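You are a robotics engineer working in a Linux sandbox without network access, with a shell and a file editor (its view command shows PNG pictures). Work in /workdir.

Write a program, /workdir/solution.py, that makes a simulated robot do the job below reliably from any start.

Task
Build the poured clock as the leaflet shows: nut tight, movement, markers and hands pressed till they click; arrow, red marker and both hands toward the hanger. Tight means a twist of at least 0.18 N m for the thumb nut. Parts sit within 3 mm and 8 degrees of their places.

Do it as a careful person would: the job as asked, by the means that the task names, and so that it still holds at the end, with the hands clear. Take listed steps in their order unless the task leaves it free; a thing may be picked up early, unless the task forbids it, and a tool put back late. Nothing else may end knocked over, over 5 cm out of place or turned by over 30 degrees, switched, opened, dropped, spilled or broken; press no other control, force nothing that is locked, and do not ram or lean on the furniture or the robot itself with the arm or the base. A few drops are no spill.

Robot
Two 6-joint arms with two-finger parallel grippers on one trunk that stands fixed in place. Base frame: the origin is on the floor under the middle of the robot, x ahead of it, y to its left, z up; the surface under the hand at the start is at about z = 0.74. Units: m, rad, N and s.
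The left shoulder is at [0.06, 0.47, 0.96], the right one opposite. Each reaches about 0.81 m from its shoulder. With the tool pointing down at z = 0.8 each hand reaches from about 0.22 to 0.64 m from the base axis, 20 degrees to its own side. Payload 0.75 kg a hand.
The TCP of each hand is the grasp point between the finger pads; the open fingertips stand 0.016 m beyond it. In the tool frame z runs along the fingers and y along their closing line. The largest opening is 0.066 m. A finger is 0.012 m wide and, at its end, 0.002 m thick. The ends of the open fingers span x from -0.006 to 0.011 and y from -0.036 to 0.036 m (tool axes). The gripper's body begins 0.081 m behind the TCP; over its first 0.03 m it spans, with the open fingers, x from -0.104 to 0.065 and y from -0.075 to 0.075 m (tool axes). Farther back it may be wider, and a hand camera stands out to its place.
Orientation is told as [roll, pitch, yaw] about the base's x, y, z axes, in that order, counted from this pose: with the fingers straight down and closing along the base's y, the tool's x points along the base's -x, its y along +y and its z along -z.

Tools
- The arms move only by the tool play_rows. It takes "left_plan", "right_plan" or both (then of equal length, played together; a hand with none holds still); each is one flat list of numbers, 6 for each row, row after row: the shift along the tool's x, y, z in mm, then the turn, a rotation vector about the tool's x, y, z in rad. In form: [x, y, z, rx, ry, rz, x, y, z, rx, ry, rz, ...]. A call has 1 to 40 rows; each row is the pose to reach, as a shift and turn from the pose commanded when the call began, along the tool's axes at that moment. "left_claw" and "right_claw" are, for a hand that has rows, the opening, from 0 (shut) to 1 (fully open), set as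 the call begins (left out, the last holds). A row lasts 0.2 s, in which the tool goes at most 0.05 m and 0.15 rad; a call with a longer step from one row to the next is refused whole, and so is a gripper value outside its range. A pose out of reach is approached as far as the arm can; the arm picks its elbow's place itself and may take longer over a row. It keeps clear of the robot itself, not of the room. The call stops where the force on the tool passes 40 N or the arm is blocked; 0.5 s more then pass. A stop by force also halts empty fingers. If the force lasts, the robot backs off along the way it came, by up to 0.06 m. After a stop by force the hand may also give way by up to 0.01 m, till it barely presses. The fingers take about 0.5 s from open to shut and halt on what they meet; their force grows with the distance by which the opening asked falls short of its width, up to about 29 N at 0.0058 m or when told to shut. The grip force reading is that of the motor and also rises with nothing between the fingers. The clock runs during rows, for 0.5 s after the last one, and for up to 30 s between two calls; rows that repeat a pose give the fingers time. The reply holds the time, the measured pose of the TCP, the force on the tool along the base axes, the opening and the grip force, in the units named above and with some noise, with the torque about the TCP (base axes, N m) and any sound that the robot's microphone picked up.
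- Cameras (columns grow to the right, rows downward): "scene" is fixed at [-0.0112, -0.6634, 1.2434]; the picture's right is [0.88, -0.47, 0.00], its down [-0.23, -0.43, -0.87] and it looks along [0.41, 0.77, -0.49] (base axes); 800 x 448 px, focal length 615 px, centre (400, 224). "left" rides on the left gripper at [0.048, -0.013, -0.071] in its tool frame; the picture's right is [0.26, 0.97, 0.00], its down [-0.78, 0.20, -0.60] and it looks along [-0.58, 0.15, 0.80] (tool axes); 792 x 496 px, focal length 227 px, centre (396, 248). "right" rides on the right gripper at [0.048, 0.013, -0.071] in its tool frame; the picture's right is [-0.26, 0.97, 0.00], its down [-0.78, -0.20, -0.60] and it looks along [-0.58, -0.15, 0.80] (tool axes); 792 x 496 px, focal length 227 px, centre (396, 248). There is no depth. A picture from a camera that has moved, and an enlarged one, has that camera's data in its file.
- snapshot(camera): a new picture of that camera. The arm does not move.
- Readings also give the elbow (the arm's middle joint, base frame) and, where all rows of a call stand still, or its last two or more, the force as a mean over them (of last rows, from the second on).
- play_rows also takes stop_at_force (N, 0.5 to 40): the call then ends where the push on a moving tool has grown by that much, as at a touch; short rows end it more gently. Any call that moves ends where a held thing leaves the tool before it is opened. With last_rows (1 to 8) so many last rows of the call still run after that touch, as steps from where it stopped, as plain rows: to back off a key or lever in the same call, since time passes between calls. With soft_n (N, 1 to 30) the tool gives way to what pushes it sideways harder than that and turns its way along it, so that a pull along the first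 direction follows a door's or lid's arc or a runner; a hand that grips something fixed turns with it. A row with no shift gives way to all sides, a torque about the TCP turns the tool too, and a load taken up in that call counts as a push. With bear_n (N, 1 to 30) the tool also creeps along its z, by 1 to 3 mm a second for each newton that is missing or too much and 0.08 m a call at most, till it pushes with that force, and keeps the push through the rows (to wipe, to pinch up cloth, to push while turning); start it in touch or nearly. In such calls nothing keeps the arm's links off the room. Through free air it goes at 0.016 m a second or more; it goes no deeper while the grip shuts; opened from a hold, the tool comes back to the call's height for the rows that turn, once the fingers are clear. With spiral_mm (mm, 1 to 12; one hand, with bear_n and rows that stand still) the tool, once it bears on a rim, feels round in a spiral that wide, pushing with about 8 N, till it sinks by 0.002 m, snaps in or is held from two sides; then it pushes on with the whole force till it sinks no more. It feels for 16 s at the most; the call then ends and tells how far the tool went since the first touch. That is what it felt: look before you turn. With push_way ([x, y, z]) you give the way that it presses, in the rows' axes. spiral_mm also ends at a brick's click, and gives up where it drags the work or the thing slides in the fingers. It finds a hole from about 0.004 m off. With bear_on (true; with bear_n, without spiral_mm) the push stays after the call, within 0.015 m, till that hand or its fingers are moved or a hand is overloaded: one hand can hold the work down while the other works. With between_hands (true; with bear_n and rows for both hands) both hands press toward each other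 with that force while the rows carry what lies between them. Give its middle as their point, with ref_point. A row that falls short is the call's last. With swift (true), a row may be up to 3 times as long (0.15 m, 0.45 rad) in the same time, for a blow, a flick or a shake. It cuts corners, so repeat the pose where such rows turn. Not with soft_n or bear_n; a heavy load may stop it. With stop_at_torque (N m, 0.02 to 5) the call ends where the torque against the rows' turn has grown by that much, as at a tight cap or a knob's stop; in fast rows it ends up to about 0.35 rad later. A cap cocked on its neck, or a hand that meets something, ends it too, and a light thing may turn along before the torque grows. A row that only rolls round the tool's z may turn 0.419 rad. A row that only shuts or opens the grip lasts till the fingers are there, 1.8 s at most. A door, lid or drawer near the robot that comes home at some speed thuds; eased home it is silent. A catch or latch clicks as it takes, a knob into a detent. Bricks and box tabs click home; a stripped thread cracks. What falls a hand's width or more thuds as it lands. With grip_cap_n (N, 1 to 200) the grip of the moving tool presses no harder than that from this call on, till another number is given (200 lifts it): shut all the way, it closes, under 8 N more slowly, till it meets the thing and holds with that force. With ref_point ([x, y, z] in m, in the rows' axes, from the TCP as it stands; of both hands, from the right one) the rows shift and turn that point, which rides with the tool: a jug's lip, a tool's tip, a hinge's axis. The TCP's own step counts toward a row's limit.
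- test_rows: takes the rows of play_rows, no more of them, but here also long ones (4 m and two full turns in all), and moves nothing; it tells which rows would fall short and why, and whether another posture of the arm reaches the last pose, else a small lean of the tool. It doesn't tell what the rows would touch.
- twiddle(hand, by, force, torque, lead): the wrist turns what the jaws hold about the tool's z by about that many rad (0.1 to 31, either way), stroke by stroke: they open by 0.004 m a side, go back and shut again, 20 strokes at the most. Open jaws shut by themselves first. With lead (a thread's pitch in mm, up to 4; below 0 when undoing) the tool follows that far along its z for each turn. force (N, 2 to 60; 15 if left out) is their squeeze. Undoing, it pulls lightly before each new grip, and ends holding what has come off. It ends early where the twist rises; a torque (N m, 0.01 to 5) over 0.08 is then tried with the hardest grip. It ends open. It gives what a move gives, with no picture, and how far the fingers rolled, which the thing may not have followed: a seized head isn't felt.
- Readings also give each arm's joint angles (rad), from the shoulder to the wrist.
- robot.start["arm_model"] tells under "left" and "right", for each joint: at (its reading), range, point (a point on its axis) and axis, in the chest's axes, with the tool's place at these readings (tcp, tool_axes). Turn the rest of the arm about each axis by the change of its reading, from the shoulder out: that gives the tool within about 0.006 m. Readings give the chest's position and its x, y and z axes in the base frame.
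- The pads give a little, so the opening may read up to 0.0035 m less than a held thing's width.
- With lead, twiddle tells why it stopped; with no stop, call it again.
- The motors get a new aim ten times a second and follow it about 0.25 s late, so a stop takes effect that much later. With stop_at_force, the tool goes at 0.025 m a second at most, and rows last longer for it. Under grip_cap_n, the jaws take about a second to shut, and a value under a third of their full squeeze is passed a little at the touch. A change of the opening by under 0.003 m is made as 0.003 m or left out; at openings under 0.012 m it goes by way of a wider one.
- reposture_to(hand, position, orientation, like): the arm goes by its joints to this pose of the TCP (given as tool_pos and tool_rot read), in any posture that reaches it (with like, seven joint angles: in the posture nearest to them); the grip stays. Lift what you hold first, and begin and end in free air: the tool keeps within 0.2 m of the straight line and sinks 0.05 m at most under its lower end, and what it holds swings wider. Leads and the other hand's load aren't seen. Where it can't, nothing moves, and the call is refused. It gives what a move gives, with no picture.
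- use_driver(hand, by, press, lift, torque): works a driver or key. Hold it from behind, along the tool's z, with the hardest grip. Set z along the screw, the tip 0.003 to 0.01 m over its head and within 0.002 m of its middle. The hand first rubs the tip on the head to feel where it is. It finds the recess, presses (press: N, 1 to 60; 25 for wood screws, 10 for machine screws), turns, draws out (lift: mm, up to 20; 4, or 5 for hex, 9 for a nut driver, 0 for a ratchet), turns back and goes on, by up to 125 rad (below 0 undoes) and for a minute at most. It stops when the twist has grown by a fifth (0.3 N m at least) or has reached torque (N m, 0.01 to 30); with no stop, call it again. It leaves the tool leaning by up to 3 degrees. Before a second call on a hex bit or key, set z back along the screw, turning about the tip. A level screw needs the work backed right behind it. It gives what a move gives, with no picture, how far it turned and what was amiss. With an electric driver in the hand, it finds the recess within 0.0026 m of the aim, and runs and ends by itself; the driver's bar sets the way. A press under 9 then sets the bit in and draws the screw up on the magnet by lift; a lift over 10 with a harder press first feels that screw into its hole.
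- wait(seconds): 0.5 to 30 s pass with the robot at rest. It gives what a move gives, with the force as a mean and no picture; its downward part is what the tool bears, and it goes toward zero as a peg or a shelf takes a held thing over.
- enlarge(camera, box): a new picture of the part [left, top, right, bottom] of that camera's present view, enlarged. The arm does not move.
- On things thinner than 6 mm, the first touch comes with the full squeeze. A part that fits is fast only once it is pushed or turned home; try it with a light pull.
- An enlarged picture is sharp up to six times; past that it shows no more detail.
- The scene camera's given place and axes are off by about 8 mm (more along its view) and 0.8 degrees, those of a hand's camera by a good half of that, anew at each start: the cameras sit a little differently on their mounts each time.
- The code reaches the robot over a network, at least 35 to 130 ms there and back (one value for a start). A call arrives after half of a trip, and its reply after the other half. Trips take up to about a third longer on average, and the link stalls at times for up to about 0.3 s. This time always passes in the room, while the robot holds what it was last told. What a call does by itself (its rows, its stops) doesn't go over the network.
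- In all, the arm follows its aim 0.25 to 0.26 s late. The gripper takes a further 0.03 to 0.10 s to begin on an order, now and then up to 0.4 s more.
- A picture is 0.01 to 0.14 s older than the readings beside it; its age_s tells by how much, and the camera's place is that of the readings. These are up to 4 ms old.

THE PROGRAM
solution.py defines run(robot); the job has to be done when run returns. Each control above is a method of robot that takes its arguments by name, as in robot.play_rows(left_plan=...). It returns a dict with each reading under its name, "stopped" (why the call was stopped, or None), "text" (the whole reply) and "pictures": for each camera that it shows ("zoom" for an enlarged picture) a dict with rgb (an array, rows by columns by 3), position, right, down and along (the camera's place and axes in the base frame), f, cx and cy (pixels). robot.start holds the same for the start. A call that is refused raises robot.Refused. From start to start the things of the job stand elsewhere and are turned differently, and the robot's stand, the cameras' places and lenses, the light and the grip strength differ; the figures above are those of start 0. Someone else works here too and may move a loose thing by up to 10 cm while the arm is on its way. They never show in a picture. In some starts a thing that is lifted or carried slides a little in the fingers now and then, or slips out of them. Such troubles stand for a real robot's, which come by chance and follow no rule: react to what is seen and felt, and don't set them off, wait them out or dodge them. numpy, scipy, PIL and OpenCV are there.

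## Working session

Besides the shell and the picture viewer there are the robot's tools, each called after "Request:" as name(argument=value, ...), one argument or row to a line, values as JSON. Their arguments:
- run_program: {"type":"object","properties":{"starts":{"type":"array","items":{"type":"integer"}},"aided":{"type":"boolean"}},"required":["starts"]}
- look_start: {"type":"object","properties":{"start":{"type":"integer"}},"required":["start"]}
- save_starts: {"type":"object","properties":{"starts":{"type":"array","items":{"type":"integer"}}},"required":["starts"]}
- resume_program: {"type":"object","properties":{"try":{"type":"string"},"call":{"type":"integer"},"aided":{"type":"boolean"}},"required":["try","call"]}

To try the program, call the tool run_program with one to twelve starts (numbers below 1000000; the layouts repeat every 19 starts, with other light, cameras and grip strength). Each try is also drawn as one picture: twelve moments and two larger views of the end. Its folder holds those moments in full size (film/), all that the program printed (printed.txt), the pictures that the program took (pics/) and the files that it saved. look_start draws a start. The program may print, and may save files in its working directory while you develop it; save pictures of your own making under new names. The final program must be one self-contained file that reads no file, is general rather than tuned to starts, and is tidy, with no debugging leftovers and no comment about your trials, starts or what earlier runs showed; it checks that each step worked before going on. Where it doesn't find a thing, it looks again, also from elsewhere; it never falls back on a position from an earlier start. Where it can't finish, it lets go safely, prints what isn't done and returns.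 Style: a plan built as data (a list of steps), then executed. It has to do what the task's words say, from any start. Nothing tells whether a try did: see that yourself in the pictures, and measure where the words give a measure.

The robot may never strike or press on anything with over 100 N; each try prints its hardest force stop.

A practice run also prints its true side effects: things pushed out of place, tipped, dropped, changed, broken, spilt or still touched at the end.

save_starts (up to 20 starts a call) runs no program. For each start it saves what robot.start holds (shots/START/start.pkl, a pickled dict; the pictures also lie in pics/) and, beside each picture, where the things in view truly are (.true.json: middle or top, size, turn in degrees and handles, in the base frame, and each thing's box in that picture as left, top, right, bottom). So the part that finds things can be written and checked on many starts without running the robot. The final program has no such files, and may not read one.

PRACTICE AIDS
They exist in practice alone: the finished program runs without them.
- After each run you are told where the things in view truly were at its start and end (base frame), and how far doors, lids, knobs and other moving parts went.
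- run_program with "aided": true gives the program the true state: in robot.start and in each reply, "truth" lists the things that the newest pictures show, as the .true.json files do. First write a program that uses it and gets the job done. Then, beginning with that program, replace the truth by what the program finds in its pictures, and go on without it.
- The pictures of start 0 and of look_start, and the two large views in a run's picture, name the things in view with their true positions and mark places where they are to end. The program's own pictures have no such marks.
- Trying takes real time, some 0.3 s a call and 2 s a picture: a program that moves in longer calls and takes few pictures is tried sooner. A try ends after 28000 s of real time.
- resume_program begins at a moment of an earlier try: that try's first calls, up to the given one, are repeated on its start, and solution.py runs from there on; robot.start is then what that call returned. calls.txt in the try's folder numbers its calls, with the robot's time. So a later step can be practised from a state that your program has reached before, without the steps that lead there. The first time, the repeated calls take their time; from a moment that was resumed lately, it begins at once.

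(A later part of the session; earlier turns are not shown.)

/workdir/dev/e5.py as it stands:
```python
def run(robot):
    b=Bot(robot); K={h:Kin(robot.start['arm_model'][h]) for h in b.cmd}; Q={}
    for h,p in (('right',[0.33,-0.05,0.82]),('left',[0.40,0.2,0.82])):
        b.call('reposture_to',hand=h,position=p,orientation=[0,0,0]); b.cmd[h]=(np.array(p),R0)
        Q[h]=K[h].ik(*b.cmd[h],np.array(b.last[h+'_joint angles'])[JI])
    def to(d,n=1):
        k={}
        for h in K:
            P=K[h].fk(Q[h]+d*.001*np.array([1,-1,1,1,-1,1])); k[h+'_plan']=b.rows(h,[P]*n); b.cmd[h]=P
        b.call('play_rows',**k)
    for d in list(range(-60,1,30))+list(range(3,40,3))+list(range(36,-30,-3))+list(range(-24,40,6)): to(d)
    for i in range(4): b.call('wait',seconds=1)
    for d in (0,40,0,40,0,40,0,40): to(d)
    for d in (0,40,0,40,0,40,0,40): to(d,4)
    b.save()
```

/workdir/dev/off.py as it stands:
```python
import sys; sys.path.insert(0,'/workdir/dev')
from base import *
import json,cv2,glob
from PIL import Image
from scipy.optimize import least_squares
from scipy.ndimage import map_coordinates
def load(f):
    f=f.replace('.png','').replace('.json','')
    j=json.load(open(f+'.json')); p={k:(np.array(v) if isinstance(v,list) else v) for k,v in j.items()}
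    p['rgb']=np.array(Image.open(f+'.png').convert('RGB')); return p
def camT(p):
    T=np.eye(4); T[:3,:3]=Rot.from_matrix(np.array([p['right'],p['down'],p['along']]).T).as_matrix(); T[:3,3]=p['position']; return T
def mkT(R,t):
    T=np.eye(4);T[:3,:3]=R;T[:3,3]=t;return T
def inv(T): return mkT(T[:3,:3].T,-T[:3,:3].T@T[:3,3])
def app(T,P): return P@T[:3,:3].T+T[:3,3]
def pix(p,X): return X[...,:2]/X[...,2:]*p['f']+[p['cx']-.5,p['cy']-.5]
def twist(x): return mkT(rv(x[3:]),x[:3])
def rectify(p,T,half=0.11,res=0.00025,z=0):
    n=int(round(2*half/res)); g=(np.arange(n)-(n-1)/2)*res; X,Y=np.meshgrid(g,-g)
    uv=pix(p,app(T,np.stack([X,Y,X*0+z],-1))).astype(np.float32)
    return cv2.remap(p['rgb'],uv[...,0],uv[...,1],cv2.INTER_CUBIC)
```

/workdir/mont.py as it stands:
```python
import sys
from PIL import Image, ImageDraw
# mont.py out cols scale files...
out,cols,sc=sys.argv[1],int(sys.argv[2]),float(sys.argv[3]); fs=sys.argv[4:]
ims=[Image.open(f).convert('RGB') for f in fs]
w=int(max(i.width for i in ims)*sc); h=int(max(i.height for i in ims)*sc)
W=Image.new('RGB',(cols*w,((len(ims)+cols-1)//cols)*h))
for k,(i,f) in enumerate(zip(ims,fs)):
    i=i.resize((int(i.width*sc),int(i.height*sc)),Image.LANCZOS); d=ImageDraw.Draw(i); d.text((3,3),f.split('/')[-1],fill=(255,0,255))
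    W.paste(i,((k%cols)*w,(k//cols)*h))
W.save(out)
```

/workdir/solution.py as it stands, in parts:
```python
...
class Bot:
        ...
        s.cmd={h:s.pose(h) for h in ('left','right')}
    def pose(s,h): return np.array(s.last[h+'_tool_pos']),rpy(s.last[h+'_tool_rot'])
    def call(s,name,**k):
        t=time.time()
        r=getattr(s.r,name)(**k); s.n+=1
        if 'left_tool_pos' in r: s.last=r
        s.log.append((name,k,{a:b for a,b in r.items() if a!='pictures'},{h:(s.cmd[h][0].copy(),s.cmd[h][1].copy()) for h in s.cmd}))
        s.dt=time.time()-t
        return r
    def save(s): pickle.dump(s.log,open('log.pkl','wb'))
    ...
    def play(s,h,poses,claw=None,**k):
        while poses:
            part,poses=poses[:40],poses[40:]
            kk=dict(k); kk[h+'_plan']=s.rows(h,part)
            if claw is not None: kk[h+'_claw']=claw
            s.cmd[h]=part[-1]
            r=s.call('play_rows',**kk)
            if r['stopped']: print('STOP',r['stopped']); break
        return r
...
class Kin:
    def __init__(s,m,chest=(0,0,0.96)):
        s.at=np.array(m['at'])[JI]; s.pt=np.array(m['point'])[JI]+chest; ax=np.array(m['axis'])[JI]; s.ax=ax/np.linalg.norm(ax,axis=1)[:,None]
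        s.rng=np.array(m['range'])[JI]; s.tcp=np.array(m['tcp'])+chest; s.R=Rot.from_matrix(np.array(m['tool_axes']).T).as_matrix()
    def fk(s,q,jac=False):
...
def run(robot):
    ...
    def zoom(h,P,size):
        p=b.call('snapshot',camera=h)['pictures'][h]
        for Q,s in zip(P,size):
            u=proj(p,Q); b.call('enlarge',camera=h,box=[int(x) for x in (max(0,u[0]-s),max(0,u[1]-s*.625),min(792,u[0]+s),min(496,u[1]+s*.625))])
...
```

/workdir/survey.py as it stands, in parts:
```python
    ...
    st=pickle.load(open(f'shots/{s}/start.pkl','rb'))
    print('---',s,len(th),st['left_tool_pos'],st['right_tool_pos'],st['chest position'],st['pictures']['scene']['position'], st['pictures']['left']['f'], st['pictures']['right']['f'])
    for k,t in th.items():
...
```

View /workdir/pics/m.png

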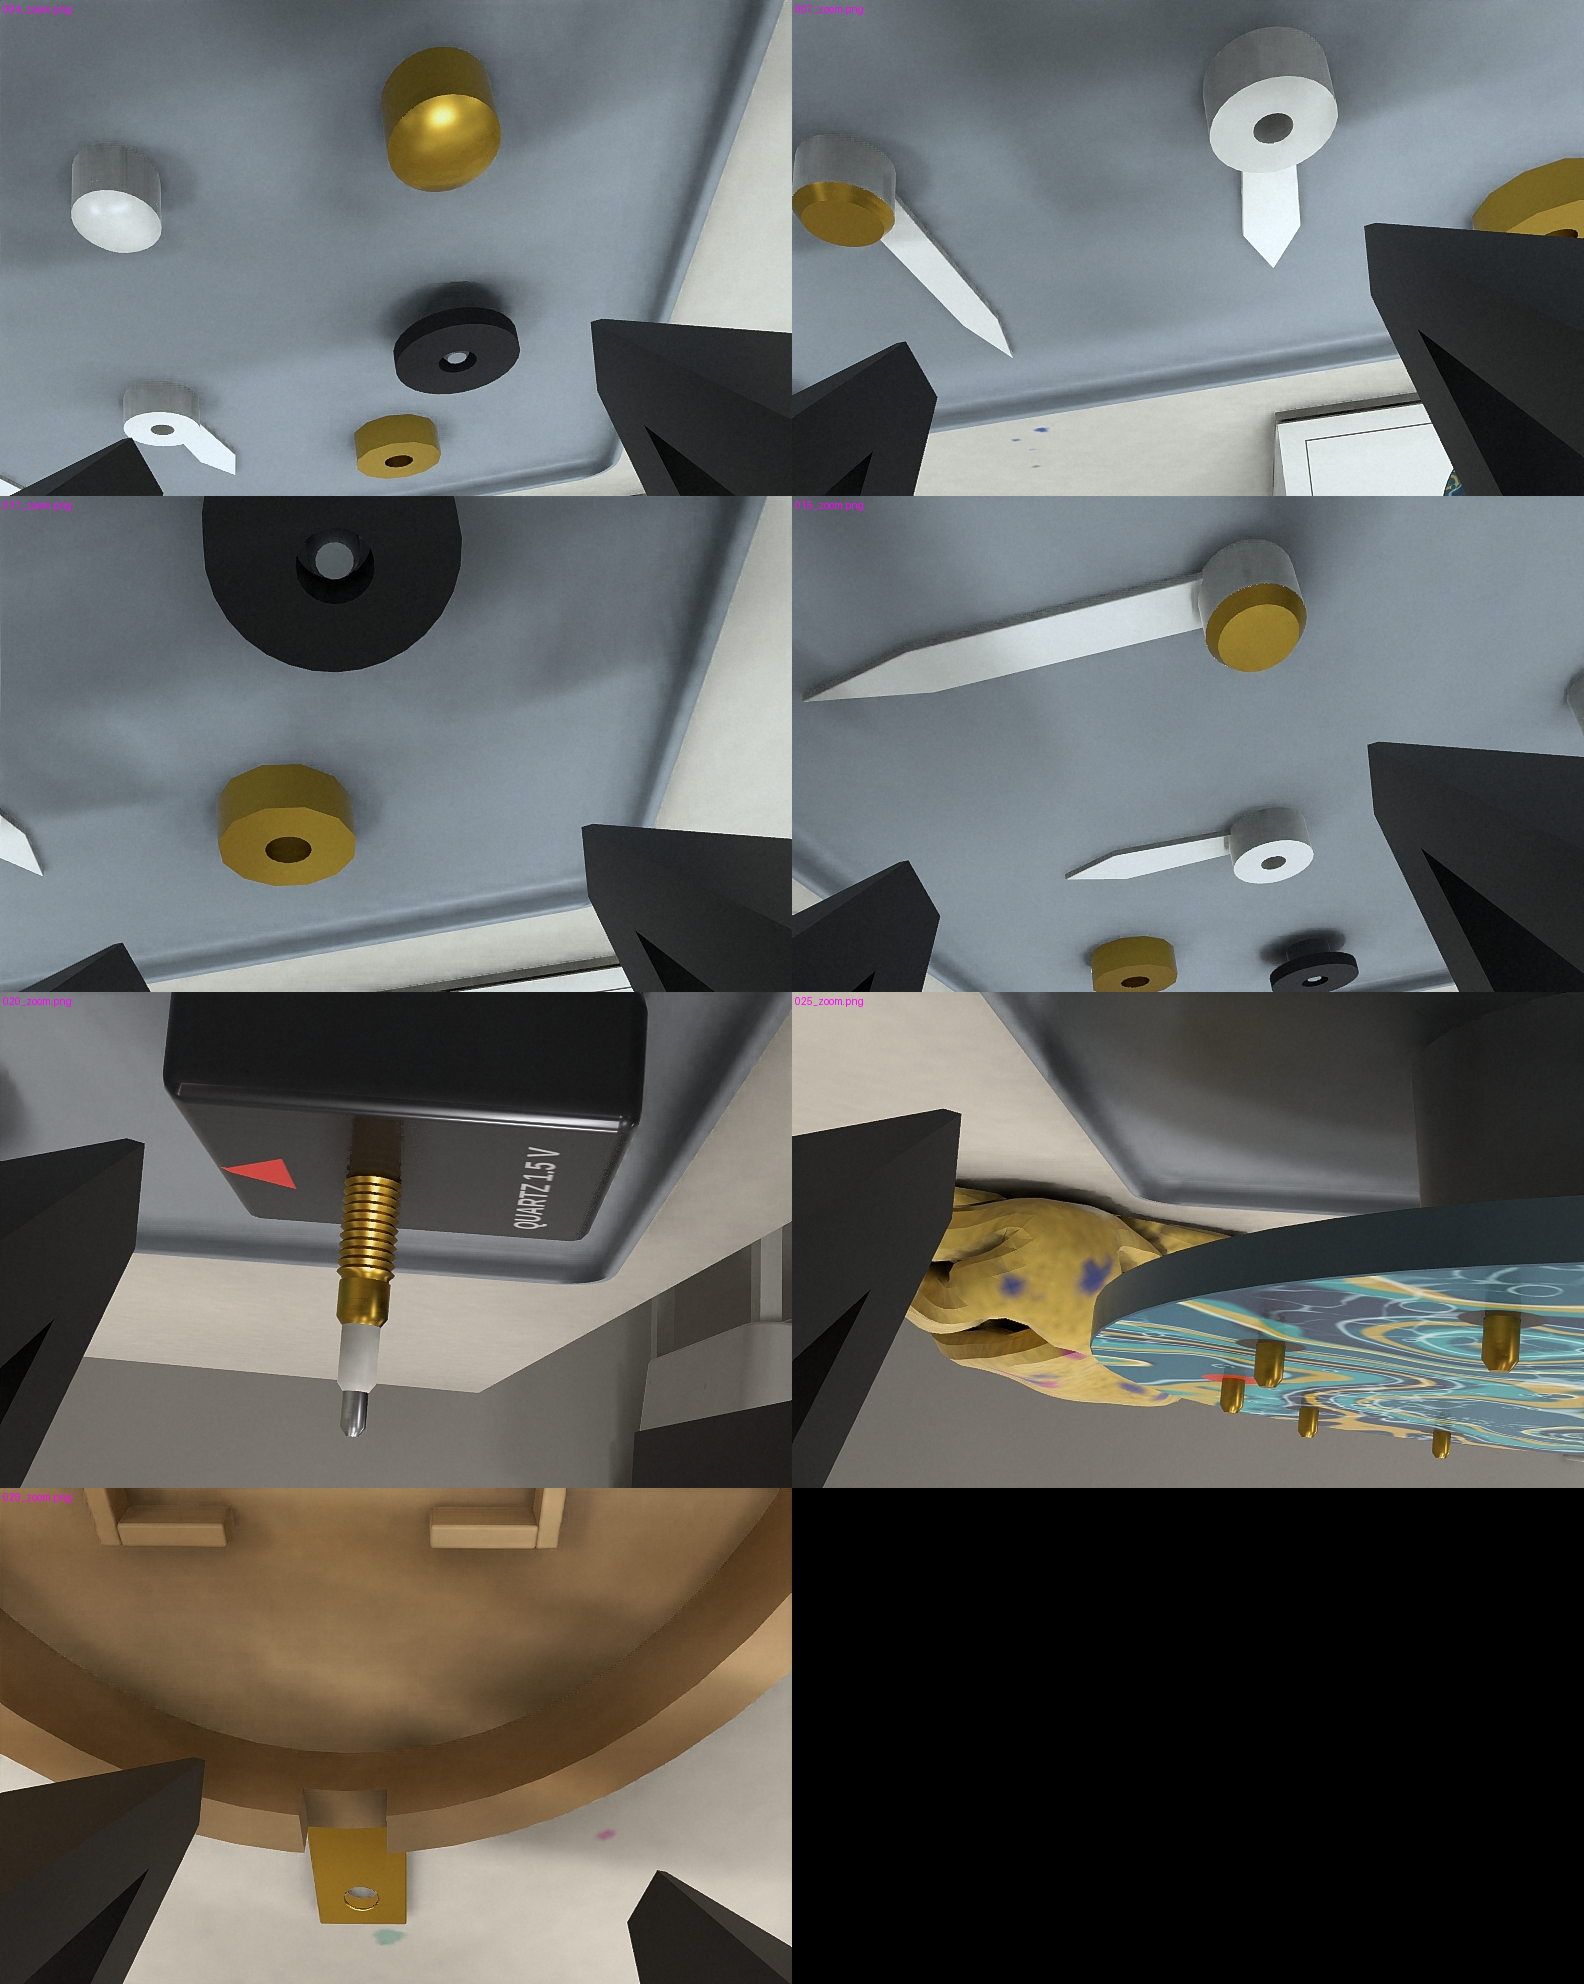

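```bash
cd /workdir
mkdir -p src; cat > src/a_geom.py <<'EOF'
"""Builds the poured clock with two soft arms, guided by the cameras on the hands."""
import cv2
import numpy as np
from scipy.spatial.transform import Rotation

MM = 0.001
DEG = np.pi / 180
UP = np.array([0.0, 0.0, 1.0])
TOOL_DOWN = np.diag([-1.0, 1.0, -1.0])


class Trouble(Exception):
    """Something did not go as it should; the step may be tried again."""


# ---------------------------------------------------------------- geometry

def turn(vector):
    return cv2.Rodrigues(np.asarray(vector, float))[0]


def turn_z(angle):
    return turn([0.0, 0.0, angle])


def turn_of(matrix):
    return Rotation.from_matrix(matrix).as_rotvec()


def frame(rotation=np.eye(3), place=(0.0, 0.0, 0.0)):
    pose = np.eye(4)
    pose[:3, :3], pose[:3, 3] = rotation, place
    return pose


def inverse(pose):
    return frame(pose[:3, :3].T, -pose[:3, :3].T @ pose[:3, 3])


def apply(pose, points):
    return np.asarray(points) @ pose[:3, :3].T + pose[:3, 3]


def shifted(pose, shift):
    return frame(pose[:3, :3], pose[:3, 3] + shift)


def raised(pose, height):
    return shifted(pose, height * UP)


def nudged(pose, step):
    """The pose after a shift and a turn about its own origin, both along the outer axes."""
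    return frame(turn(step[3:]) @ pose[:3, :3], pose[:3, 3] + step[:3])


def gap(pose, goal):
    """The step that nudges pose into goal."""
    return np.r_[goal[:3, 3] - pose[:3, 3], turn_of(goal[:3, :3] @ pose[:3, :3].T)]


def heading(pose):
    return np.arctan2(pose[1, 0], pose[0, 0])


def tilt(pose):
    return np.arccos(np.clip(pose[2, 2], -1, 1))


def level(place, angle=0.0):
    return frame(turn_z(angle), place)


def levelled(pose, height):
    return level([pose[0, 3], pose[1, 3], height], heading(pose))


def wrap(angle):
    return (angle + np.pi) % (2 * np.pi) - np.pi


def bearing(vector):
    return np.arctan2(vector[1], vector[0])


def way(angle):
    return np.array([np.cos(angle), np.sin(angle), 0.0])


def length(vector):
    return np.linalg.norm(vector, axis=-1)


def cross_matrix(v):
    return np.array([[0, -v[2], v[1]], [v[2], 0, -v[0]], [-v[1], v[0], 0]])


def lever(offset):
    """Maps a shift and turn at one point to the shift and turn at a point offset from it."""
    matrix = np.eye(6)
    matrix[:3, 3:] = -cross_matrix(offset)
    return matrix


def in_axes(rotation):
    return np.kron(np.eye(2), rotation)

EOF
cat > src/c_view.py <<'EOF'

# ---------------------------------------------------------------- pictures and outline fitting

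TIP = 16 * MM
PAD_MIDDLE = 2.7 * MM
# Each finger as convex blocks. A row (a, b, c, d) means a * x + b * out + c * back <= d, with
# out counted outward from the pad's end and back counted from the fingertip, in mm.
FINGER_BLOCKS = [
    np.array([[1, 0, -0.204, 7.7], [-1, 0, -0.359, 2.2], [0, -1, 0.099, 0], [0, 1, -0.427, 1.6],
              [0, 0, -1, 0], [0, 0, 1, 66]]),
    np.array([[1, 0, 0, 33], [-1, 0, 0, 26], [0, -1, 0, -4.5], [0, 1, 0, 28],
              [1, 0, -0.85, -21], [0, 0, -1, -44], [0, 0, 1, 85]]),
]


def sample(image, pixels):
    pixels = np.asarray(pixels, np.float32)
    if pixels.ndim == 2:
        return sample(image, pixels[None])[0]
    return cv2.remap(image, pixels[..., 0], pixels[..., 1], cv2.INTER_LINEAR, borderMode=cv2.BORDER_REPLICATE)


def behind_fingers(eye, points, opening, margin):
    """Which points (tool frame) the fingers hide from the eye."""
    hidden = np.zeros(len(points), bool)
    for side in (1, -1):
        start, ends = (np.stack([p[..., 0], side * p[..., 1] - opening / 2, TIP - p[..., 2]], -1) / MM
                       for p in (eye, points))
        for block in FINGER_BLOCKS:
            rate = (ends - start) @ block[:, :3].T
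            room = block[:, 3] + margin / MM - block[:, :3] @ start
            meet = room / np.where(np.abs(rate) < 1e-9, 1e-9, rate)
            enter = np.where(rate < 0, meet, 0).max(1)
            leave = np.where(rate >= 0, meet, 1).min(1)
            hidden |= enter < np.minimum(leave, 1)
    return hidden


class View:
    """A picture from a hand's camera, with the arm's state when it was taken."""

    def __init__(self, picture, arm):
        self.arm, self.joints, self.opening = arm, arm.joints.copy(), arm.opening
        self.rgb = np.ascontiguousarray(picture["rgb"])
        self.image = cv2.GaussianBlur(self.rgb.astype(np.float32), (0, 0), 0.7)
        self.focal = picture["f"]
        self.centre = np.array([picture["cx"], picture["cy"]]) - 0.5
        self.size = np.array(self.rgb.shape[1::-1])

    @property
    def tool(self):
        return self.arm.tool_at(self.joints)

    @property
    def pose(self):
        return self.tool @ self.arm.mount

    def pixels(self, points):
        """Where points given in the camera's frame fall in the picture."""
        return points[..., :2] / np.maximum(points[..., 2:], 1e-4) * self.focal + self.centre

    def project(self, points):
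        return self.pixels(apply(inverse(self.pose), points))

    def rays(self, pixels):
        flat = (np.asarray(pixels, float) - self.centre) / self.focal
        return np.concatenate([flat, np.ones_like(flat[..., :1])], -1)

    def on_plane(self, pixels, height):
        pose = self.pose
        rays = self.rays(pixels) @ pose[:3, :3].T
        return pose[:3, 3] + rays * (height - pose[2, 3]) / np.minimum(rays[..., 2:], -1e-3)

    def shows(self, points, margin=0.7 * MM, border=4):
        """Which points (camera's frame) are in the picture and clear of the fingers."""
        pixels = self.pixels(points)
        inside = (points[:, 2] > 0.01) & ((pixels > border) & (pixels < self.size - 1 - border)).all(1)
        mount = self.arm.mount
        return inside & ~behind_fingers(mount[:3, 3], apply(mount, points), self.opening, margin)

    def scan(self, pixels, normals, reach):
        """Colours along the normals, and the offsets (pixels) they belong to."""
        offsets = np.arange(-np.ceil(reach) - 2, np.ceil(reach) + 2.1, 0.5)
        return offsets, sample(self.image, pixels[:, None] + offsets[None, :, None] * normals[:, None])

    def edges(self, pixels, normals, reach, tones):
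        """Offset and strength of the likeliest edge along each normal.

        A tone is a colour direction in which the inside exceeds the outside; zero means any change."""
        offsets, colours = self.scan(pixels, normals, reach)
        colours = np.log(colours + 25)
        change = colours[:, :-4] - colours[:, 4:]
        mean = change.mean(2, keepdims=True)
        free = np.sqrt(mean[..., 0] ** 2 + 2 * ((change - mean) ** 2).sum(2))
        strength = np.where(tones.any(1)[:, None], (change * tones[:, None]).sum(2), free)
        strength *= np.sqrt(np.exp(colours[:, 2:-2]).mean(2) / 150)
        offsets = offsets[2:-2]
        peak = (strength[:, 1:-1] >= strength[:, :-2]) & (strength[:, 1:-1] >= strength[:, 2:])
        merit = np.where(peak, np.sqrt(np.maximum(strength[:, 1:-1], 0)), 0)
        best = (merit * np.exp(-0.5 * (offsets[1:-1] / reach) ** 2)).argmax(1) + 1
        rows = np.arange(len(best))
        before, at, after = (strength[rows, best + k] for k in (-1, 0, 1))
        fine = np.clip(0.25 * (before - after) / np.minimum(before - 2 * at + after, -1e-6), -0.25, 0.25)
        return offsets[best] + fine, np.where(peak[rows, best - 1], at, 0)


ANY = np.zeros(3)
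LIGHT = np.ones(3) / 3
DARK = -LIGHT
WARM = np.array([0.7, 0.3, -1.0])
RED = np.array([1.0, -0.5, -0.5])
COOL = np.array([-1.0, 0.3, 0.7])


class Piece:
    """A convex piece of a thing. A solid one hides the pieces listed before it."""

    def __init__(self, corners, tone=ANY, solid=True, marks=40, keep=None):
        self.corners = np.array(corners, float) * MM
        self.tone, self.solid, self.marks, self.keep = tone, solid, marks, keep

    def outline(self, view, pose):
        """Marks on the outline (thing's frame), their outward normals and the outline itself (picture)."""
        pixels = view.pixels(apply(pose, self.corners))
        order = cv2.convexHull(pixels.astype(np.float32), clockwise=False, returnPoints=False).ravel()
        loop, corners = pixels[order], self.corners[order]
        sides = np.roll(loop, -1, 0) - loop
        spans = np.maximum(length(sides), 1e-9)
        run = np.r_[0, np.cumsum(spans)]
        along = (np.arange(self.marks) + 0.5) / max(self.marks, 1) * run[-1]
        k = np.clip(np.searchsorted(run, along) - 1, 0, len(loop) - 1)
        share = ((along - run[k]) / spans[k])[:, None]
        points = corners[k] + share * (np.roll(corners, -1, 0) - corners)[k]
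        return points, np.c_[sides[k, 1], -sides[k, 0]] / spans[k, None], loop


def outside_by(loop, pixels):
    """About how far the pixels lie outside a convex outline (negative inside)."""
    sides = np.roll(loop, -1, 0) - loop
    real = length(sides) > 1e-3
    normals = np.c_[sides[real, 1], -sides[real, 0]] / length(sides[real])[:, None]
    return ((pixels[:, None] - loop[real]) * normals).sum(2).max(1)


def marks_of(view, shape, pose, covers=()):
    """The visible marks of a shape whose pose in the camera's frame is given."""
    marks = []
    covers = [(loop, 2.0) for loop in covers]
    for piece in reversed(shape):
        points, normals, loop = piece.outline(view, pose)
        if len(points):
            seen = apply(pose, points)
            keep = view.shows(seen)
            if piece.keep:
                keep &= piece.keep(points / MM, inverse(pose)[:3, 3] / MM)
            for cover, margin in covers:
                keep &= outside_by(cover, view.pixels(seen)) > margin
            marks.append((points[keep], normals[keep], np.tile(piece.tone, (keep.sum(), 1))))
        if piece.solid:
            covers.append((loop, 1.0))
    return [np.vstack(column) for column in zip(*marks)]


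def loops_of(view, shape, pose):
    """The outlines of a thing's solid pieces, for use as covers."""
    return [piece.outline(view, pose)[2] for piece in shape if piece.solid]


def pixel_rates(view, pose, points):
    """How the points' pixels change with a nudge of the pose (camera's frame)."""
    seen = apply(pose, points)
    x, y, z = seen.T
    rates = view.focal / z[:, None, None] * np.stack([np.c_[z / z, 0 * z, -x / z], np.c_[0 * z, z / z, -y / z]], 1)
    return np.concatenate([rates, np.cross((seen - pose[:3, 3])[:, None], rates)], 2)


def belief(spread, axes=np.eye(3)):
    """Information matrix for standard deviations (mm, then degrees) along the given axes."""
    turned = in_axes(axes)
    return turned @ np.diag(1 / (np.array(spread) * np.repeat([MM, DEG], 3)) ** 2) @ turned.T


class Sighting:
    """A thing as found in a view: its pose in the camera's frame, how sure and how well it fits."""

    def __init__(self, view, local, information, quality, count):
        self.view, self.local, self.information = view, local, information
        self.quality, self.count = quality, count

    @property
    def pose(self):
        return self.view.pose @ self.local

    @property
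    def in_hand(self):
        return self.view.arm.mount @ self.local


def fit_outline(view, shape, start, expected, prior, slack, covers=()):
    """Moves a shape (camera's frame) till its outline lies on the picture's edges."""
    pose, data = start, np.zeros((6, 6))
    reach = max(slack * view.focal / max(start[2, 3], 0.03), 2.0)
    least = max(1.5, 0.25 * MM * view.focal / max(start[2, 3], 0.03))
    for last_round in range(-8, 1):
        points, normals, tones = marks_of(view, shape, pose, covers)
        if len(points) < 8:
            return Sighting(view, pose, data, 0.0, 0)
        pixels = view.pixels(apply(pose, points))
        offsets, strength = view.edges(pixels, normals, reach, tones)
        found = pixels + offsets[:, None] * normals
        trust = np.clip((strength - 0.02) / 0.1, 0, 1)
        for _ in range(3):
            miss = ((found - view.pixels(apply(pose, points))) * normals).sum(1)
            rates = (pixel_rates(view, pose, points) * normals[:, :, None]).sum(1)
            weight = trust / (1 + (miss / (0.4 * reach)) ** 2) ** 2 / (0.5 * reach) ** 2
            data = rates.T @ (rates * weight[:, None])
            pose = nudged(pose, np.linalg.solve(data + prior, rates.T @ (weight * miss) + prior @ gap(pose, expected)))
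        if reach <= least and last_round > -5:
            break
        reach = max(reach * 0.6, least)
    good = (np.abs(miss) < 0.6 * least) & (strength > 0.04)
    return Sighting(view, pose, data, good.mean(), int(good.sum()))


def fit_placed(view, shape, guess, spread, slack, covers=()):
    """Fits a thing whose place in the room is roughly known; spread is along the room's axes."""
    camera = view.pose
    local = inverse(camera) @ guess
    return fit_outline(view, shape, local, local, belief(spread, camera[:3, :3].T), slack, covers)


def finger_marks(opening, eye):
    """Points on the fingers' outlines (tool frame), their edges' directions, and points inside."""
    marks = []
    for side in (1, -1):
        near, far, outer = (np.array([x * MM, side * (opening / 2 + out * MM), TIP])
                            for x, out in ((7.7, 0), (-2.2, 0), (7.7, 1.6)))
        lines = [(outer, 0.03 * np.array([0.204, side * 0.427, -1]), 14), (near, outer - near, 2)]
        if side * (eye[1] - near[1]) > 0.099 * (TIP - eye[2]):
            lines.append((near, 0.03 * np.array([0.204, side * 0.099, -1]), 14))
        else:
            lines += [(near, far - near, 8), (far, 0.03 * np.array([-0.359, side * 0.099, -1]), 14)]
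        for start, span, count in lines:
            for share in (np.arange(count) + 0.7) / (count + 0.4):
                marks.append((start + share * span, span, (0.002, side * (opening / 2 + 0.005), 0)))
    return [np.array(column) for column in zip(*marks)]


def find_mount(view, nominal):
    """The camera's true pose on the gripper, from the outlines of the open fingers."""
    points, spans, inner = finger_marks(view.opening, nominal[:3, 3])

    def in_picture(pose):
        pixels = view.pixels(apply(pose, points))
        along = view.pixels(apply(pose, points + 0.01 * spans)) - pixels
        normals = np.c_[along[:, 1], -along[:, 0]] / length(along)[:, None]
        return pixels, normals * np.sign(((pixels - view.pixels(apply(pose, inner))) * normals).sum(1))[:, None]

    def contrast(pose):
        pixels, normals = in_picture(pose)
        return (sample(shade, pixels + 4 * normals) - sample(shade, pixels - 4 * normals)).sum()

    shade = cv2.GaussianBlur(np.clip(view.image.max(2), 70, 130), (0, 0), 1.5)
    expected = inverse(nominal)
    pose = max((inverse(shifted(nominal, shift)) for shift in np.mgrid[-14:15:2, -14:15:2, -16:17:4].reshape(3, -1).T * MM),
               key=contrast)
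    prior = belief([4, 4, 4, 0.3, 0.3, 0.3])
    for reach in (6, 4, 3, 2, 2):
        pixels, normals = in_picture(pose)
        offsets, strength = view.edges(pixels, normals, reach, np.tile(DARK, (len(pixels), 1)))
        found = pixels + offsets[:, None] * normals
        for _ in range(4):
            miss = ((found - view.pixels(apply(pose, points))) * normals).sum(1)
            rates = (pixel_rates(view, pose, points) * normals[:, :, None]).sum(1)
            weight = (strength > 0.15) / (1 + (miss / (0.25 * reach)) ** 2) ** 2 / (0.2 * reach) ** 2
            pose = nudged(pose, np.linalg.solve(rates.T @ (rates * weight[:, None]) + prior,
                                                rates.T @ (weight * miss) + prior @ gap(pose, expected)))
    return inverse(pose), ((np.abs(miss) < 0.6) & (strength > 0.15)).mean()

EOF
cat > src/e_arm.py <<'EOF'

# ---------------------------------------------------------------- the arms

MOVING = [0, 1, 3, 4, 5, 6]


class Chain:
    """The kinematics that the robot states for one arm."""

    def __init__(self, model, chest):
        self.zero = np.array(model["at"])[MOVING]
        self.limits = np.array(model["range"])[MOVING]
        self.points = apply(chest, np.array(model["point"])[MOVING])
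        axes = np.array(model["axis"])[MOVING] @ chest[:3, :3].T
        self.axes = axes / length(axes)[:, None]
        self.end = chest @ frame(Rotation.from_matrix(np.array(model["tool_axes"]).T).as_matrix(), model["tcp"])

    def forward(self, joints):
        """The tool's pose and its rates of change with the joints."""
        pose, axes, points = np.eye(4), [], []
        for axis, point, angle in zip(self.axes, self.points, joints - self.zero):
            axes.append(pose[:3, :3] @ axis)
            points.append(pose[:3, :3] @ point + pose[:3, 3])
            rotation = turn(axis * angle)
            pose = pose @ frame(rotation, point - rotation @ point)
        pose = pose @ self.end
        return pose, np.hstack([np.cross(axes, pose[:3, 3] - np.array(points)), axes]).T

    def solve(self, goal, joints):
        """Joint angles near the given ones that bring the tool to goal, and whether they do."""
        joints = joints.copy()
        for _ in range(40):
            pose, rates = self.forward(joints)
            miss = gap(pose, goal)
            if np.abs(miss).max() < 1e-5:
                return joints, True
            step = np.linalg.solve(rates.T @ rates + 1e-5 * np.eye(6), rates.T @ miss)
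            joints += step * min(1.0, 0.4 / np.abs(step).max())
            joints[2] = max(joints[2], 0.05)
        return joints, False


def read_pose(reply, side):
    rotation = Rotation.from_euler("xyz", reply[side + "_tool_rot"]).as_matrix() @ TOOL_DOWN
    return frame(rotation, reply[side + "_tool_pos"])


def picture_pose(picture):
    axes = np.array([picture["right"], picture["down"], picture["along"]]).T
    return frame(Rotation.from_matrix(axes).as_matrix(), picture["position"])


class Arm:
    """One arm: its self-calibration, its friction model and its moves, all in true room coordinates."""

    FULL_OPENING = 0.066
    # Spread of the unknowns: joint offsets, shift of the arm, play between flange and fingers.
    ERROR_SPREAD = np.array([0.02] * 3 + [0.07] * 3 + [0.008] * 3 + [0.0007] * 3 + [0.005] * 3)

    def __init__(self, robot, side, link):
        start = robot.start
        self.side, self.link = side, link
        self.chain = Chain(start["arm_model"][side], frame(np.array(start["chest axes"]).T, start["chest position"]))
        self.shoulder = self.chain.points[1]
        self.errors = np.zeros(15)
        self.sightings = []
        self.take_reading(start)
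        self.mount = inverse(read_pose(start, side)) @ picture_pose(start["pictures"][side])
        self.nominal_mount = self.mount
        self.focal = start["pictures"][side]["f"]
        self.picture_size = np.array(start["pictures"][side]["rgb"].shape[1::-1])
        self.command = None
        self.bias = np.array([0, -20, -8, 0, 0, 0]) * 0.001
        self.band = np.array([5, 13, 9, 3.5, 2.5, 5]) * 0.001
        self.drift = np.zeros(6)

    def take_reading(self, reply):
        self.joints = self.chain.solve(read_pose(reply, self.side), np.array(reply[self.side + "_joint angles"])[MOVING])[0]
        self.opening = reply[self.side + "_width"]
        self.force = np.array(reply[self.side + "_force"])

    # ----- true kinematics

    def tool_at(self, joints):
        pose = self.chain.forward(joints + self.errors[:6])[0]
        return shifted(pose, self.errors[6:9]) @ nudged(np.eye(4), self.errors[9:])

    @property
    def tool(self):
        return self.tool_at(self.joints)

    def joints_for(self, tool, near):
        flange = shifted(tool @ inverse(nudged(np.eye(4), self.errors[9:])), -self.errors[6:9])
        joints, solved = self.chain.solve(flange, near + self.errors[:6])
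        return joints - self.errors[:6], solved

    def posture(self, tool):
        """Joint angles for a tool pose with the elbow up, or None if it is out of comfortable reach."""
        wrist = tool[:3, 3] - 0.2 * tool[:3, 2] - self.shoulder
        if not 0.17 < length(wrist) < 0.592:
            return None
        hand = np.sign(self.chain.axes[0, 2])
        swing = bearing(self.chain.points[4] - self.shoulder)
        seed = np.array([self.chain.zero[0] + hand * wrap(bearing(wrist) - swing), 0.4, 1.5, 0.0, 1.2, 0.0])
        seed[5] = gap(self.tool_at(seed), tool)[3:] @ self.chain.forward(seed)[1][3:, 5]
        joints, solved = self.joints_for(tool, seed)
        joints[5] = wrap(joints[5])
        inside = (joints > self.chain.limits[:, 0] + 0.15).all() and (joints < self.chain.limits[:, 1] - 0.15).all()
        return joints if solved and inside and joints[4] > 0.2 else None

    def learn(self, sighting, height, name):
        """Refines the calibration with a level thing at a known height; one name means one place."""
        self.sightings.append((sighting, height, name))
        names = sorted({entry[2] for entry in self.sightings})
        places = [levelled(s.pose, h) for s, h, _ in (next(e for e in self.sightings if e[2] == n) for n in names)]
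        for _ in range(4):
            size = 15 + 3 * len(names)
            normal = np.diag(np.r_[self.ERROR_SPREAD ** -2.0, np.ones(size - 15)])
            pull = np.r_[-self.errors / self.ERROR_SPREAD ** 2, np.zeros(size - 15)]
            for seen, _, label in self.sightings:
                k = names.index(label)
                flange, joint_rates = self.chain.forward(seen.view.joints + self.errors[:6])
                tool = seen.view.tool
                camera = tool @ self.mount
                pose = camera @ seen.local
                from_tool = lever(pose[:3, 3] - tool[:3, 3])
                rates = np.zeros((6, size))
                rates[:, :15] = np.hstack([from_tool @ joint_rates, np.eye(6)[:, :3], from_tool @ in_axes(flange[:3, :3])])
                rates[[0, 1, 5], 15 + 3 * k + np.arange(3)] = -1
                axes = in_axes(camera[:3, :3])
                doubt = (axes @ np.linalg.inv(seen.information + belief([50] * 6)) @ axes.T
                         + from_tool @ np.linalg.inv(belief([0.4, 0.4, 0.4, 0.15, 0.15, 0.15])) @ from_tool.T)
                miss = gap(pose, places[k])
                weight = np.linalg.inv(doubt)
                if len(self.sightings) > 5:
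                    weight /= np.sqrt(1 + miss @ weight @ miss / 20)
                normal += rates.T @ weight @ rates
                pull += rates.T @ weight @ miss
            step = np.linalg.solve(normal, pull)
            self.errors = self.errors + step[:15]
            places = [nudged(p, np.array([x, y, 0, 0, 0, a])) for p, (x, y, a) in zip(places, step[15:].reshape(-1, 3))]

    # ----- pictures

    def look(self, at=None, radius=None):
        """A picture; given a point and a radius, one enlarged around them."""
        if at is not None:
            seen = apply(inverse(self.tool @ self.mount), at)
            half = max(radius * self.focal * length(seen) / max(seen[2], 0.02) ** 2, self.picture_size[1] / 12)
            half = half * self.picture_size / self.picture_size[1]
            if seen[2] > 0.02 and half[0] < 0.42 * self.picture_size[0]:
                middle = np.clip(seen[:2] / seen[2] * self.focal + self.picture_size / 2, half, self.picture_size - half)
                box = [int(round(v)) for v in (*(middle - half), *(middle + half))]
                return View(self.link("enlarge", camera=self.side, box=box)["pictures"]["zoom"], self)
        return View(self.link("snapshot", camera=self.side)["pictures"][self.side], self)

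    # ----- moves

    def anchor(self):
        """Gives the arm an absolute command, so that the commanded pose is known again."""
        pose = self.chain.forward(self.joints + self.bias)[0]
        self.link("reposture_to", hand=self.side, position=pose[:3, 3].tolist(),
                  orientation=Rotation.from_matrix(pose[:3, :3] @ TOOL_DOWN).as_euler("xyz").tolist())
        self.command, self.drift = pose, np.zeros(6)

    def play(self, commands, opening=None, **options):
        """Plays commanded poses as rows; after a stop the commanded pose is no longer known."""
        for first in range(0, len(commands), 40):
            rows, start = [], self.command
            for pose in commands[first:first + 40]:
                step = in_axes(start[:3, :3].T) @ gap(start, pose)
                rows += [*(step[:3] / MM), *step[3:]]
            arguments = {self.side + "_plan": [float(v) for v in rows], **options}
            if opening is not None:
                arguments[self.side + "_claw"] = float(np.clip(opening / self.FULL_OPENING, 0, 1))
            reply = self.link("play_rows", **arguments)
            self.command = pose
            if reply["stopped"]:
                self.command = None
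                break
        return reply

    def commands_for(self, path):
        """Commanded poses that drag the joints along a path in spite of gravity and friction."""
        commands, at, before = [], self.joints.copy(), self.command
        aim = self.chain.solve(self.command, self.joints)[0]
        for joints in path:
            moves = np.abs(joints - at) > 0.0008
            same_way = moves & (np.sign(joints - at) == self.drift) & (np.abs(joints - at) < 0.012)
            self.drift = np.where(moves, np.sign(joints - at), self.drift)
            aim = np.where(same_way, aim + joints - at, np.where(moves, joints + self.bias + self.drift * self.band, aim))
            at = np.where(moves, joints, at)
            pose = self.chain.forward(aim)[0]
            step = gap(before, pose)
            count = int(max(length(step[:3]) / 0.049, length(step[3:]) / 0.148)) + 1
            commands += [nudged(before, step * (k + 1) / count) for k in range(count)]
            before = pose
        return commands, aim

    def path_through(self, goals, pace):
        """Joint angles, one set per row, along straight lines through the goals."""
        path, pose, joints = [], self.tool, self.joints
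        for goal in goals:
            step = gap(pose, goal)
            end = self.posture(goal)
            roll = 0.0
            if end is not None and length(step[3:]) > 1.0:
                roll = end[5] - joints[5]
                roll *= np.sign(self.chain.forward(joints)[1][3:, 5] @ pose[:3, 2])
                step = gap(pose, goal @ frame(turn_z(-roll)))
            count = int(max(length(step[:3]) / pace, (length(step[3:]) + abs(roll)) / 0.125)) + 1
            for share in np.arange(1, count + 1) / count:
                joints, solved = self.joints_for(nudged(pose, step * share) @ frame(turn_z(roll * share)), joints)
                if not solved:
                    raise Trouble(f"the {self.side} arm does not reach that far")
                path.append(joints)
            pose = goal
        return path

    def move(self, *goals, pace=0.04, opening=None, free=True, **options):
        """Moves the tool along straight lines; pace is the longest step of a row."""
        if self.command is None:
            self.anchor()
        before = self.joints
        path = self.path_through(goals, pace)
        commands, aim = self.commands_for(path)
        if pace > 0.02 and len(path) > 2:
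            commands.append(commands[-1])
        reply = self.play(commands, opening, **options)
        if reply["stopped"]:
            raise Trouble(reply["stopped"])
        if free:
            moved = (self.joints - before) * self.drift > 0.003 if len(path) < 3 else np.abs(path[-1] - path[-3]) > 0.004
            surprise = np.where(moved, np.clip(aim - self.joints - self.bias - self.drift * self.band, -0.015, 0.015), 0)
            self.bias += 0.55 * surprise
            self.band = np.maximum(self.band + 0.06 * surprise * self.drift, 0.001)
        return reply

    def settle(self, goal, tolerance=0.8 * MM, tries=4, point=(0.0, 0.0, TIP)):
        """Corrects the pose till a point of the tool is where the goal wants it."""
        for _ in range(tries):
            if length(apply(self.tool, point) - apply(goal, point)) < tolerance and length(gap(self.tool, goal)[3:]) < 1.2 * DEG:
                return
            self.move(goal, pace=0.015)

    def grip(self, opening, rows=1, **options):
        if self.command is None:
            self.anchor()
        return self.play([self.command] * rows, opening, **options)

EOF
cat > dev/viz.py <<'EOF'
import sys,json,pickle,glob
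from PIL import Image, ImageDraw
for _f in sorted(glob.glob('/workdir/src/*.py')): exec(compile(open(_f).read(),_f,'exec'))
np.set_printoptions(precision=4,suppress=True,linewidth=170)
class FakeRobot:
    def __init__(s,n): s.start=pickle.load(open(f'/workdir/shots/{n}/start.pkl','rb'))
def load(f):
    f=f.replace('.png','').replace('.json','')
    j=json.load(open(f+'.json')); p={k:(np.array(v) if isinstance(v,list) else v) for k,v in j.items()}
    p['rgb']=np.array(Image.open(f+'.png').convert('RGB')); return p
def fview(arm,f,opening=0.0661):
    p=load(f); t=picture_pose(p)@inverse(arm.nominal_mount); e=arm.errors; arm.errors=np.zeros(15); q=arm.posture(t); arm.errors=e
    arm.joints=q if q is not None else arm.chain.solve(t,arm.joints)[0]; arm.opening=opening; return View(p,arm)
def draw(view,items=(),mask=False,sc=1):
    im=view.rgb.copy()
    if mask:
        g=np.mgrid[0:view.size[0]:3,0:view.size[1]:3].reshape(2,-1).T; h=~view.shows(view.rays(g)*0.3)
        im[g[h,1],g[h,0]]=(255,0,0)
    im=cv2.resize(im,None,fx=sc,fy=sc,interpolation=cv2.INTER_CUBIC)
    for shape,local,*col in items:
        P,N,_=marks_of(view,shape,local)
        for u in (view.pixels(apply(local,P))+.5)*sc-.5: cv2.circle(im,(int(u[0]*8),int(u[1]*8)),8,col[0] if col else (255,0,255),-1,cv2.LINE_AA,3)
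    return im
def sheet(ims,cols=2,sc=1,out='/workdir/pics/m.png',labels=None):
    ims=[Image.fromarray(i) for i in ims]; w=int(max(i.width for i in ims)*sc); h=int(max(i.height for i in ims)*sc)
    W=Image.new('RGB',(cols*w,((len(ims)+cols-1)//cols)*h))
    for k,i in enumerate(ims):
        i=i.resize((int(i.width*sc),int(i.height*sc)),Image.LANCZOS)
        if labels: ImageDraw.Draw(i).text((3,3),str(labels[k]),fill=(255,0,255))
        W.paste(i,((k%cols)*w,(k//cols)*h))
    W.save(out)
EOF
cat > t1.py <<'EOF'
exec(open('dev/viz.py').read())
import time
t=time.time()
for s in range(19):
    R=FakeRobot(s); o=[]
    for h in ('left','right'):
        a=Arm(R,h,None); m,q=find_mount(View(R.start['pictures'][h],a),a.mount); o+=[np.round(gap(a.mount,m)*1000,1),round(q,2)]
    if s<6 or min(o[1],o[3])<.8: print(s,*o)
print(time.time()-t)
R=FakeRobot(0); a=Arm(R,'left',None); a.mount=find_mount(View(R.start['pictures']['left'],a),a.mount)[0]
sheet([draw(fview(a,f'runs/005_start0/pics/{n}_left',w),mask=True) for n,w in (('004',.0661),('011',.013))])
EOF
python3 t1.py
```

```text
0 [ 4.3 -5.3  2.3  1.4  1.8 -6.6] 0.95 [-4.2  5.5 -1.2  4.4 -5.8  1. ] 0.97
1 [ 1.1 -1.3  3.5 -2.9  1.4  1. ] 0.93 [-8.3 -2.9 12.   3.9 -3.5 -0.9] 1.0
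2 [ -2.5   3.    5.9   1.   -3.1 -10.6] 0.97 [-3.2  1.8  2.4 -3.4 -3.   2.3] 0.99
3 [ 5.6 -5.6 -4.7 -2.9  1.   0.6] 0.87 [-2.7 -4.3  6.   4.  -2.8 -5.5] 1.0
4 [-5.4  2.8  5.  -0.8 -7.9 -4.7] 0.87 [-6.6 -3.1  3.7  5.9 -1.8 -2.7] 0.97
5 [-0.7 -0.9  1.7 -5.2 -2.6  3. ] 0.96 [-1.   4.5  3.8 -5.5 -0.9  9.6] 0.96
5.60426926612854
```

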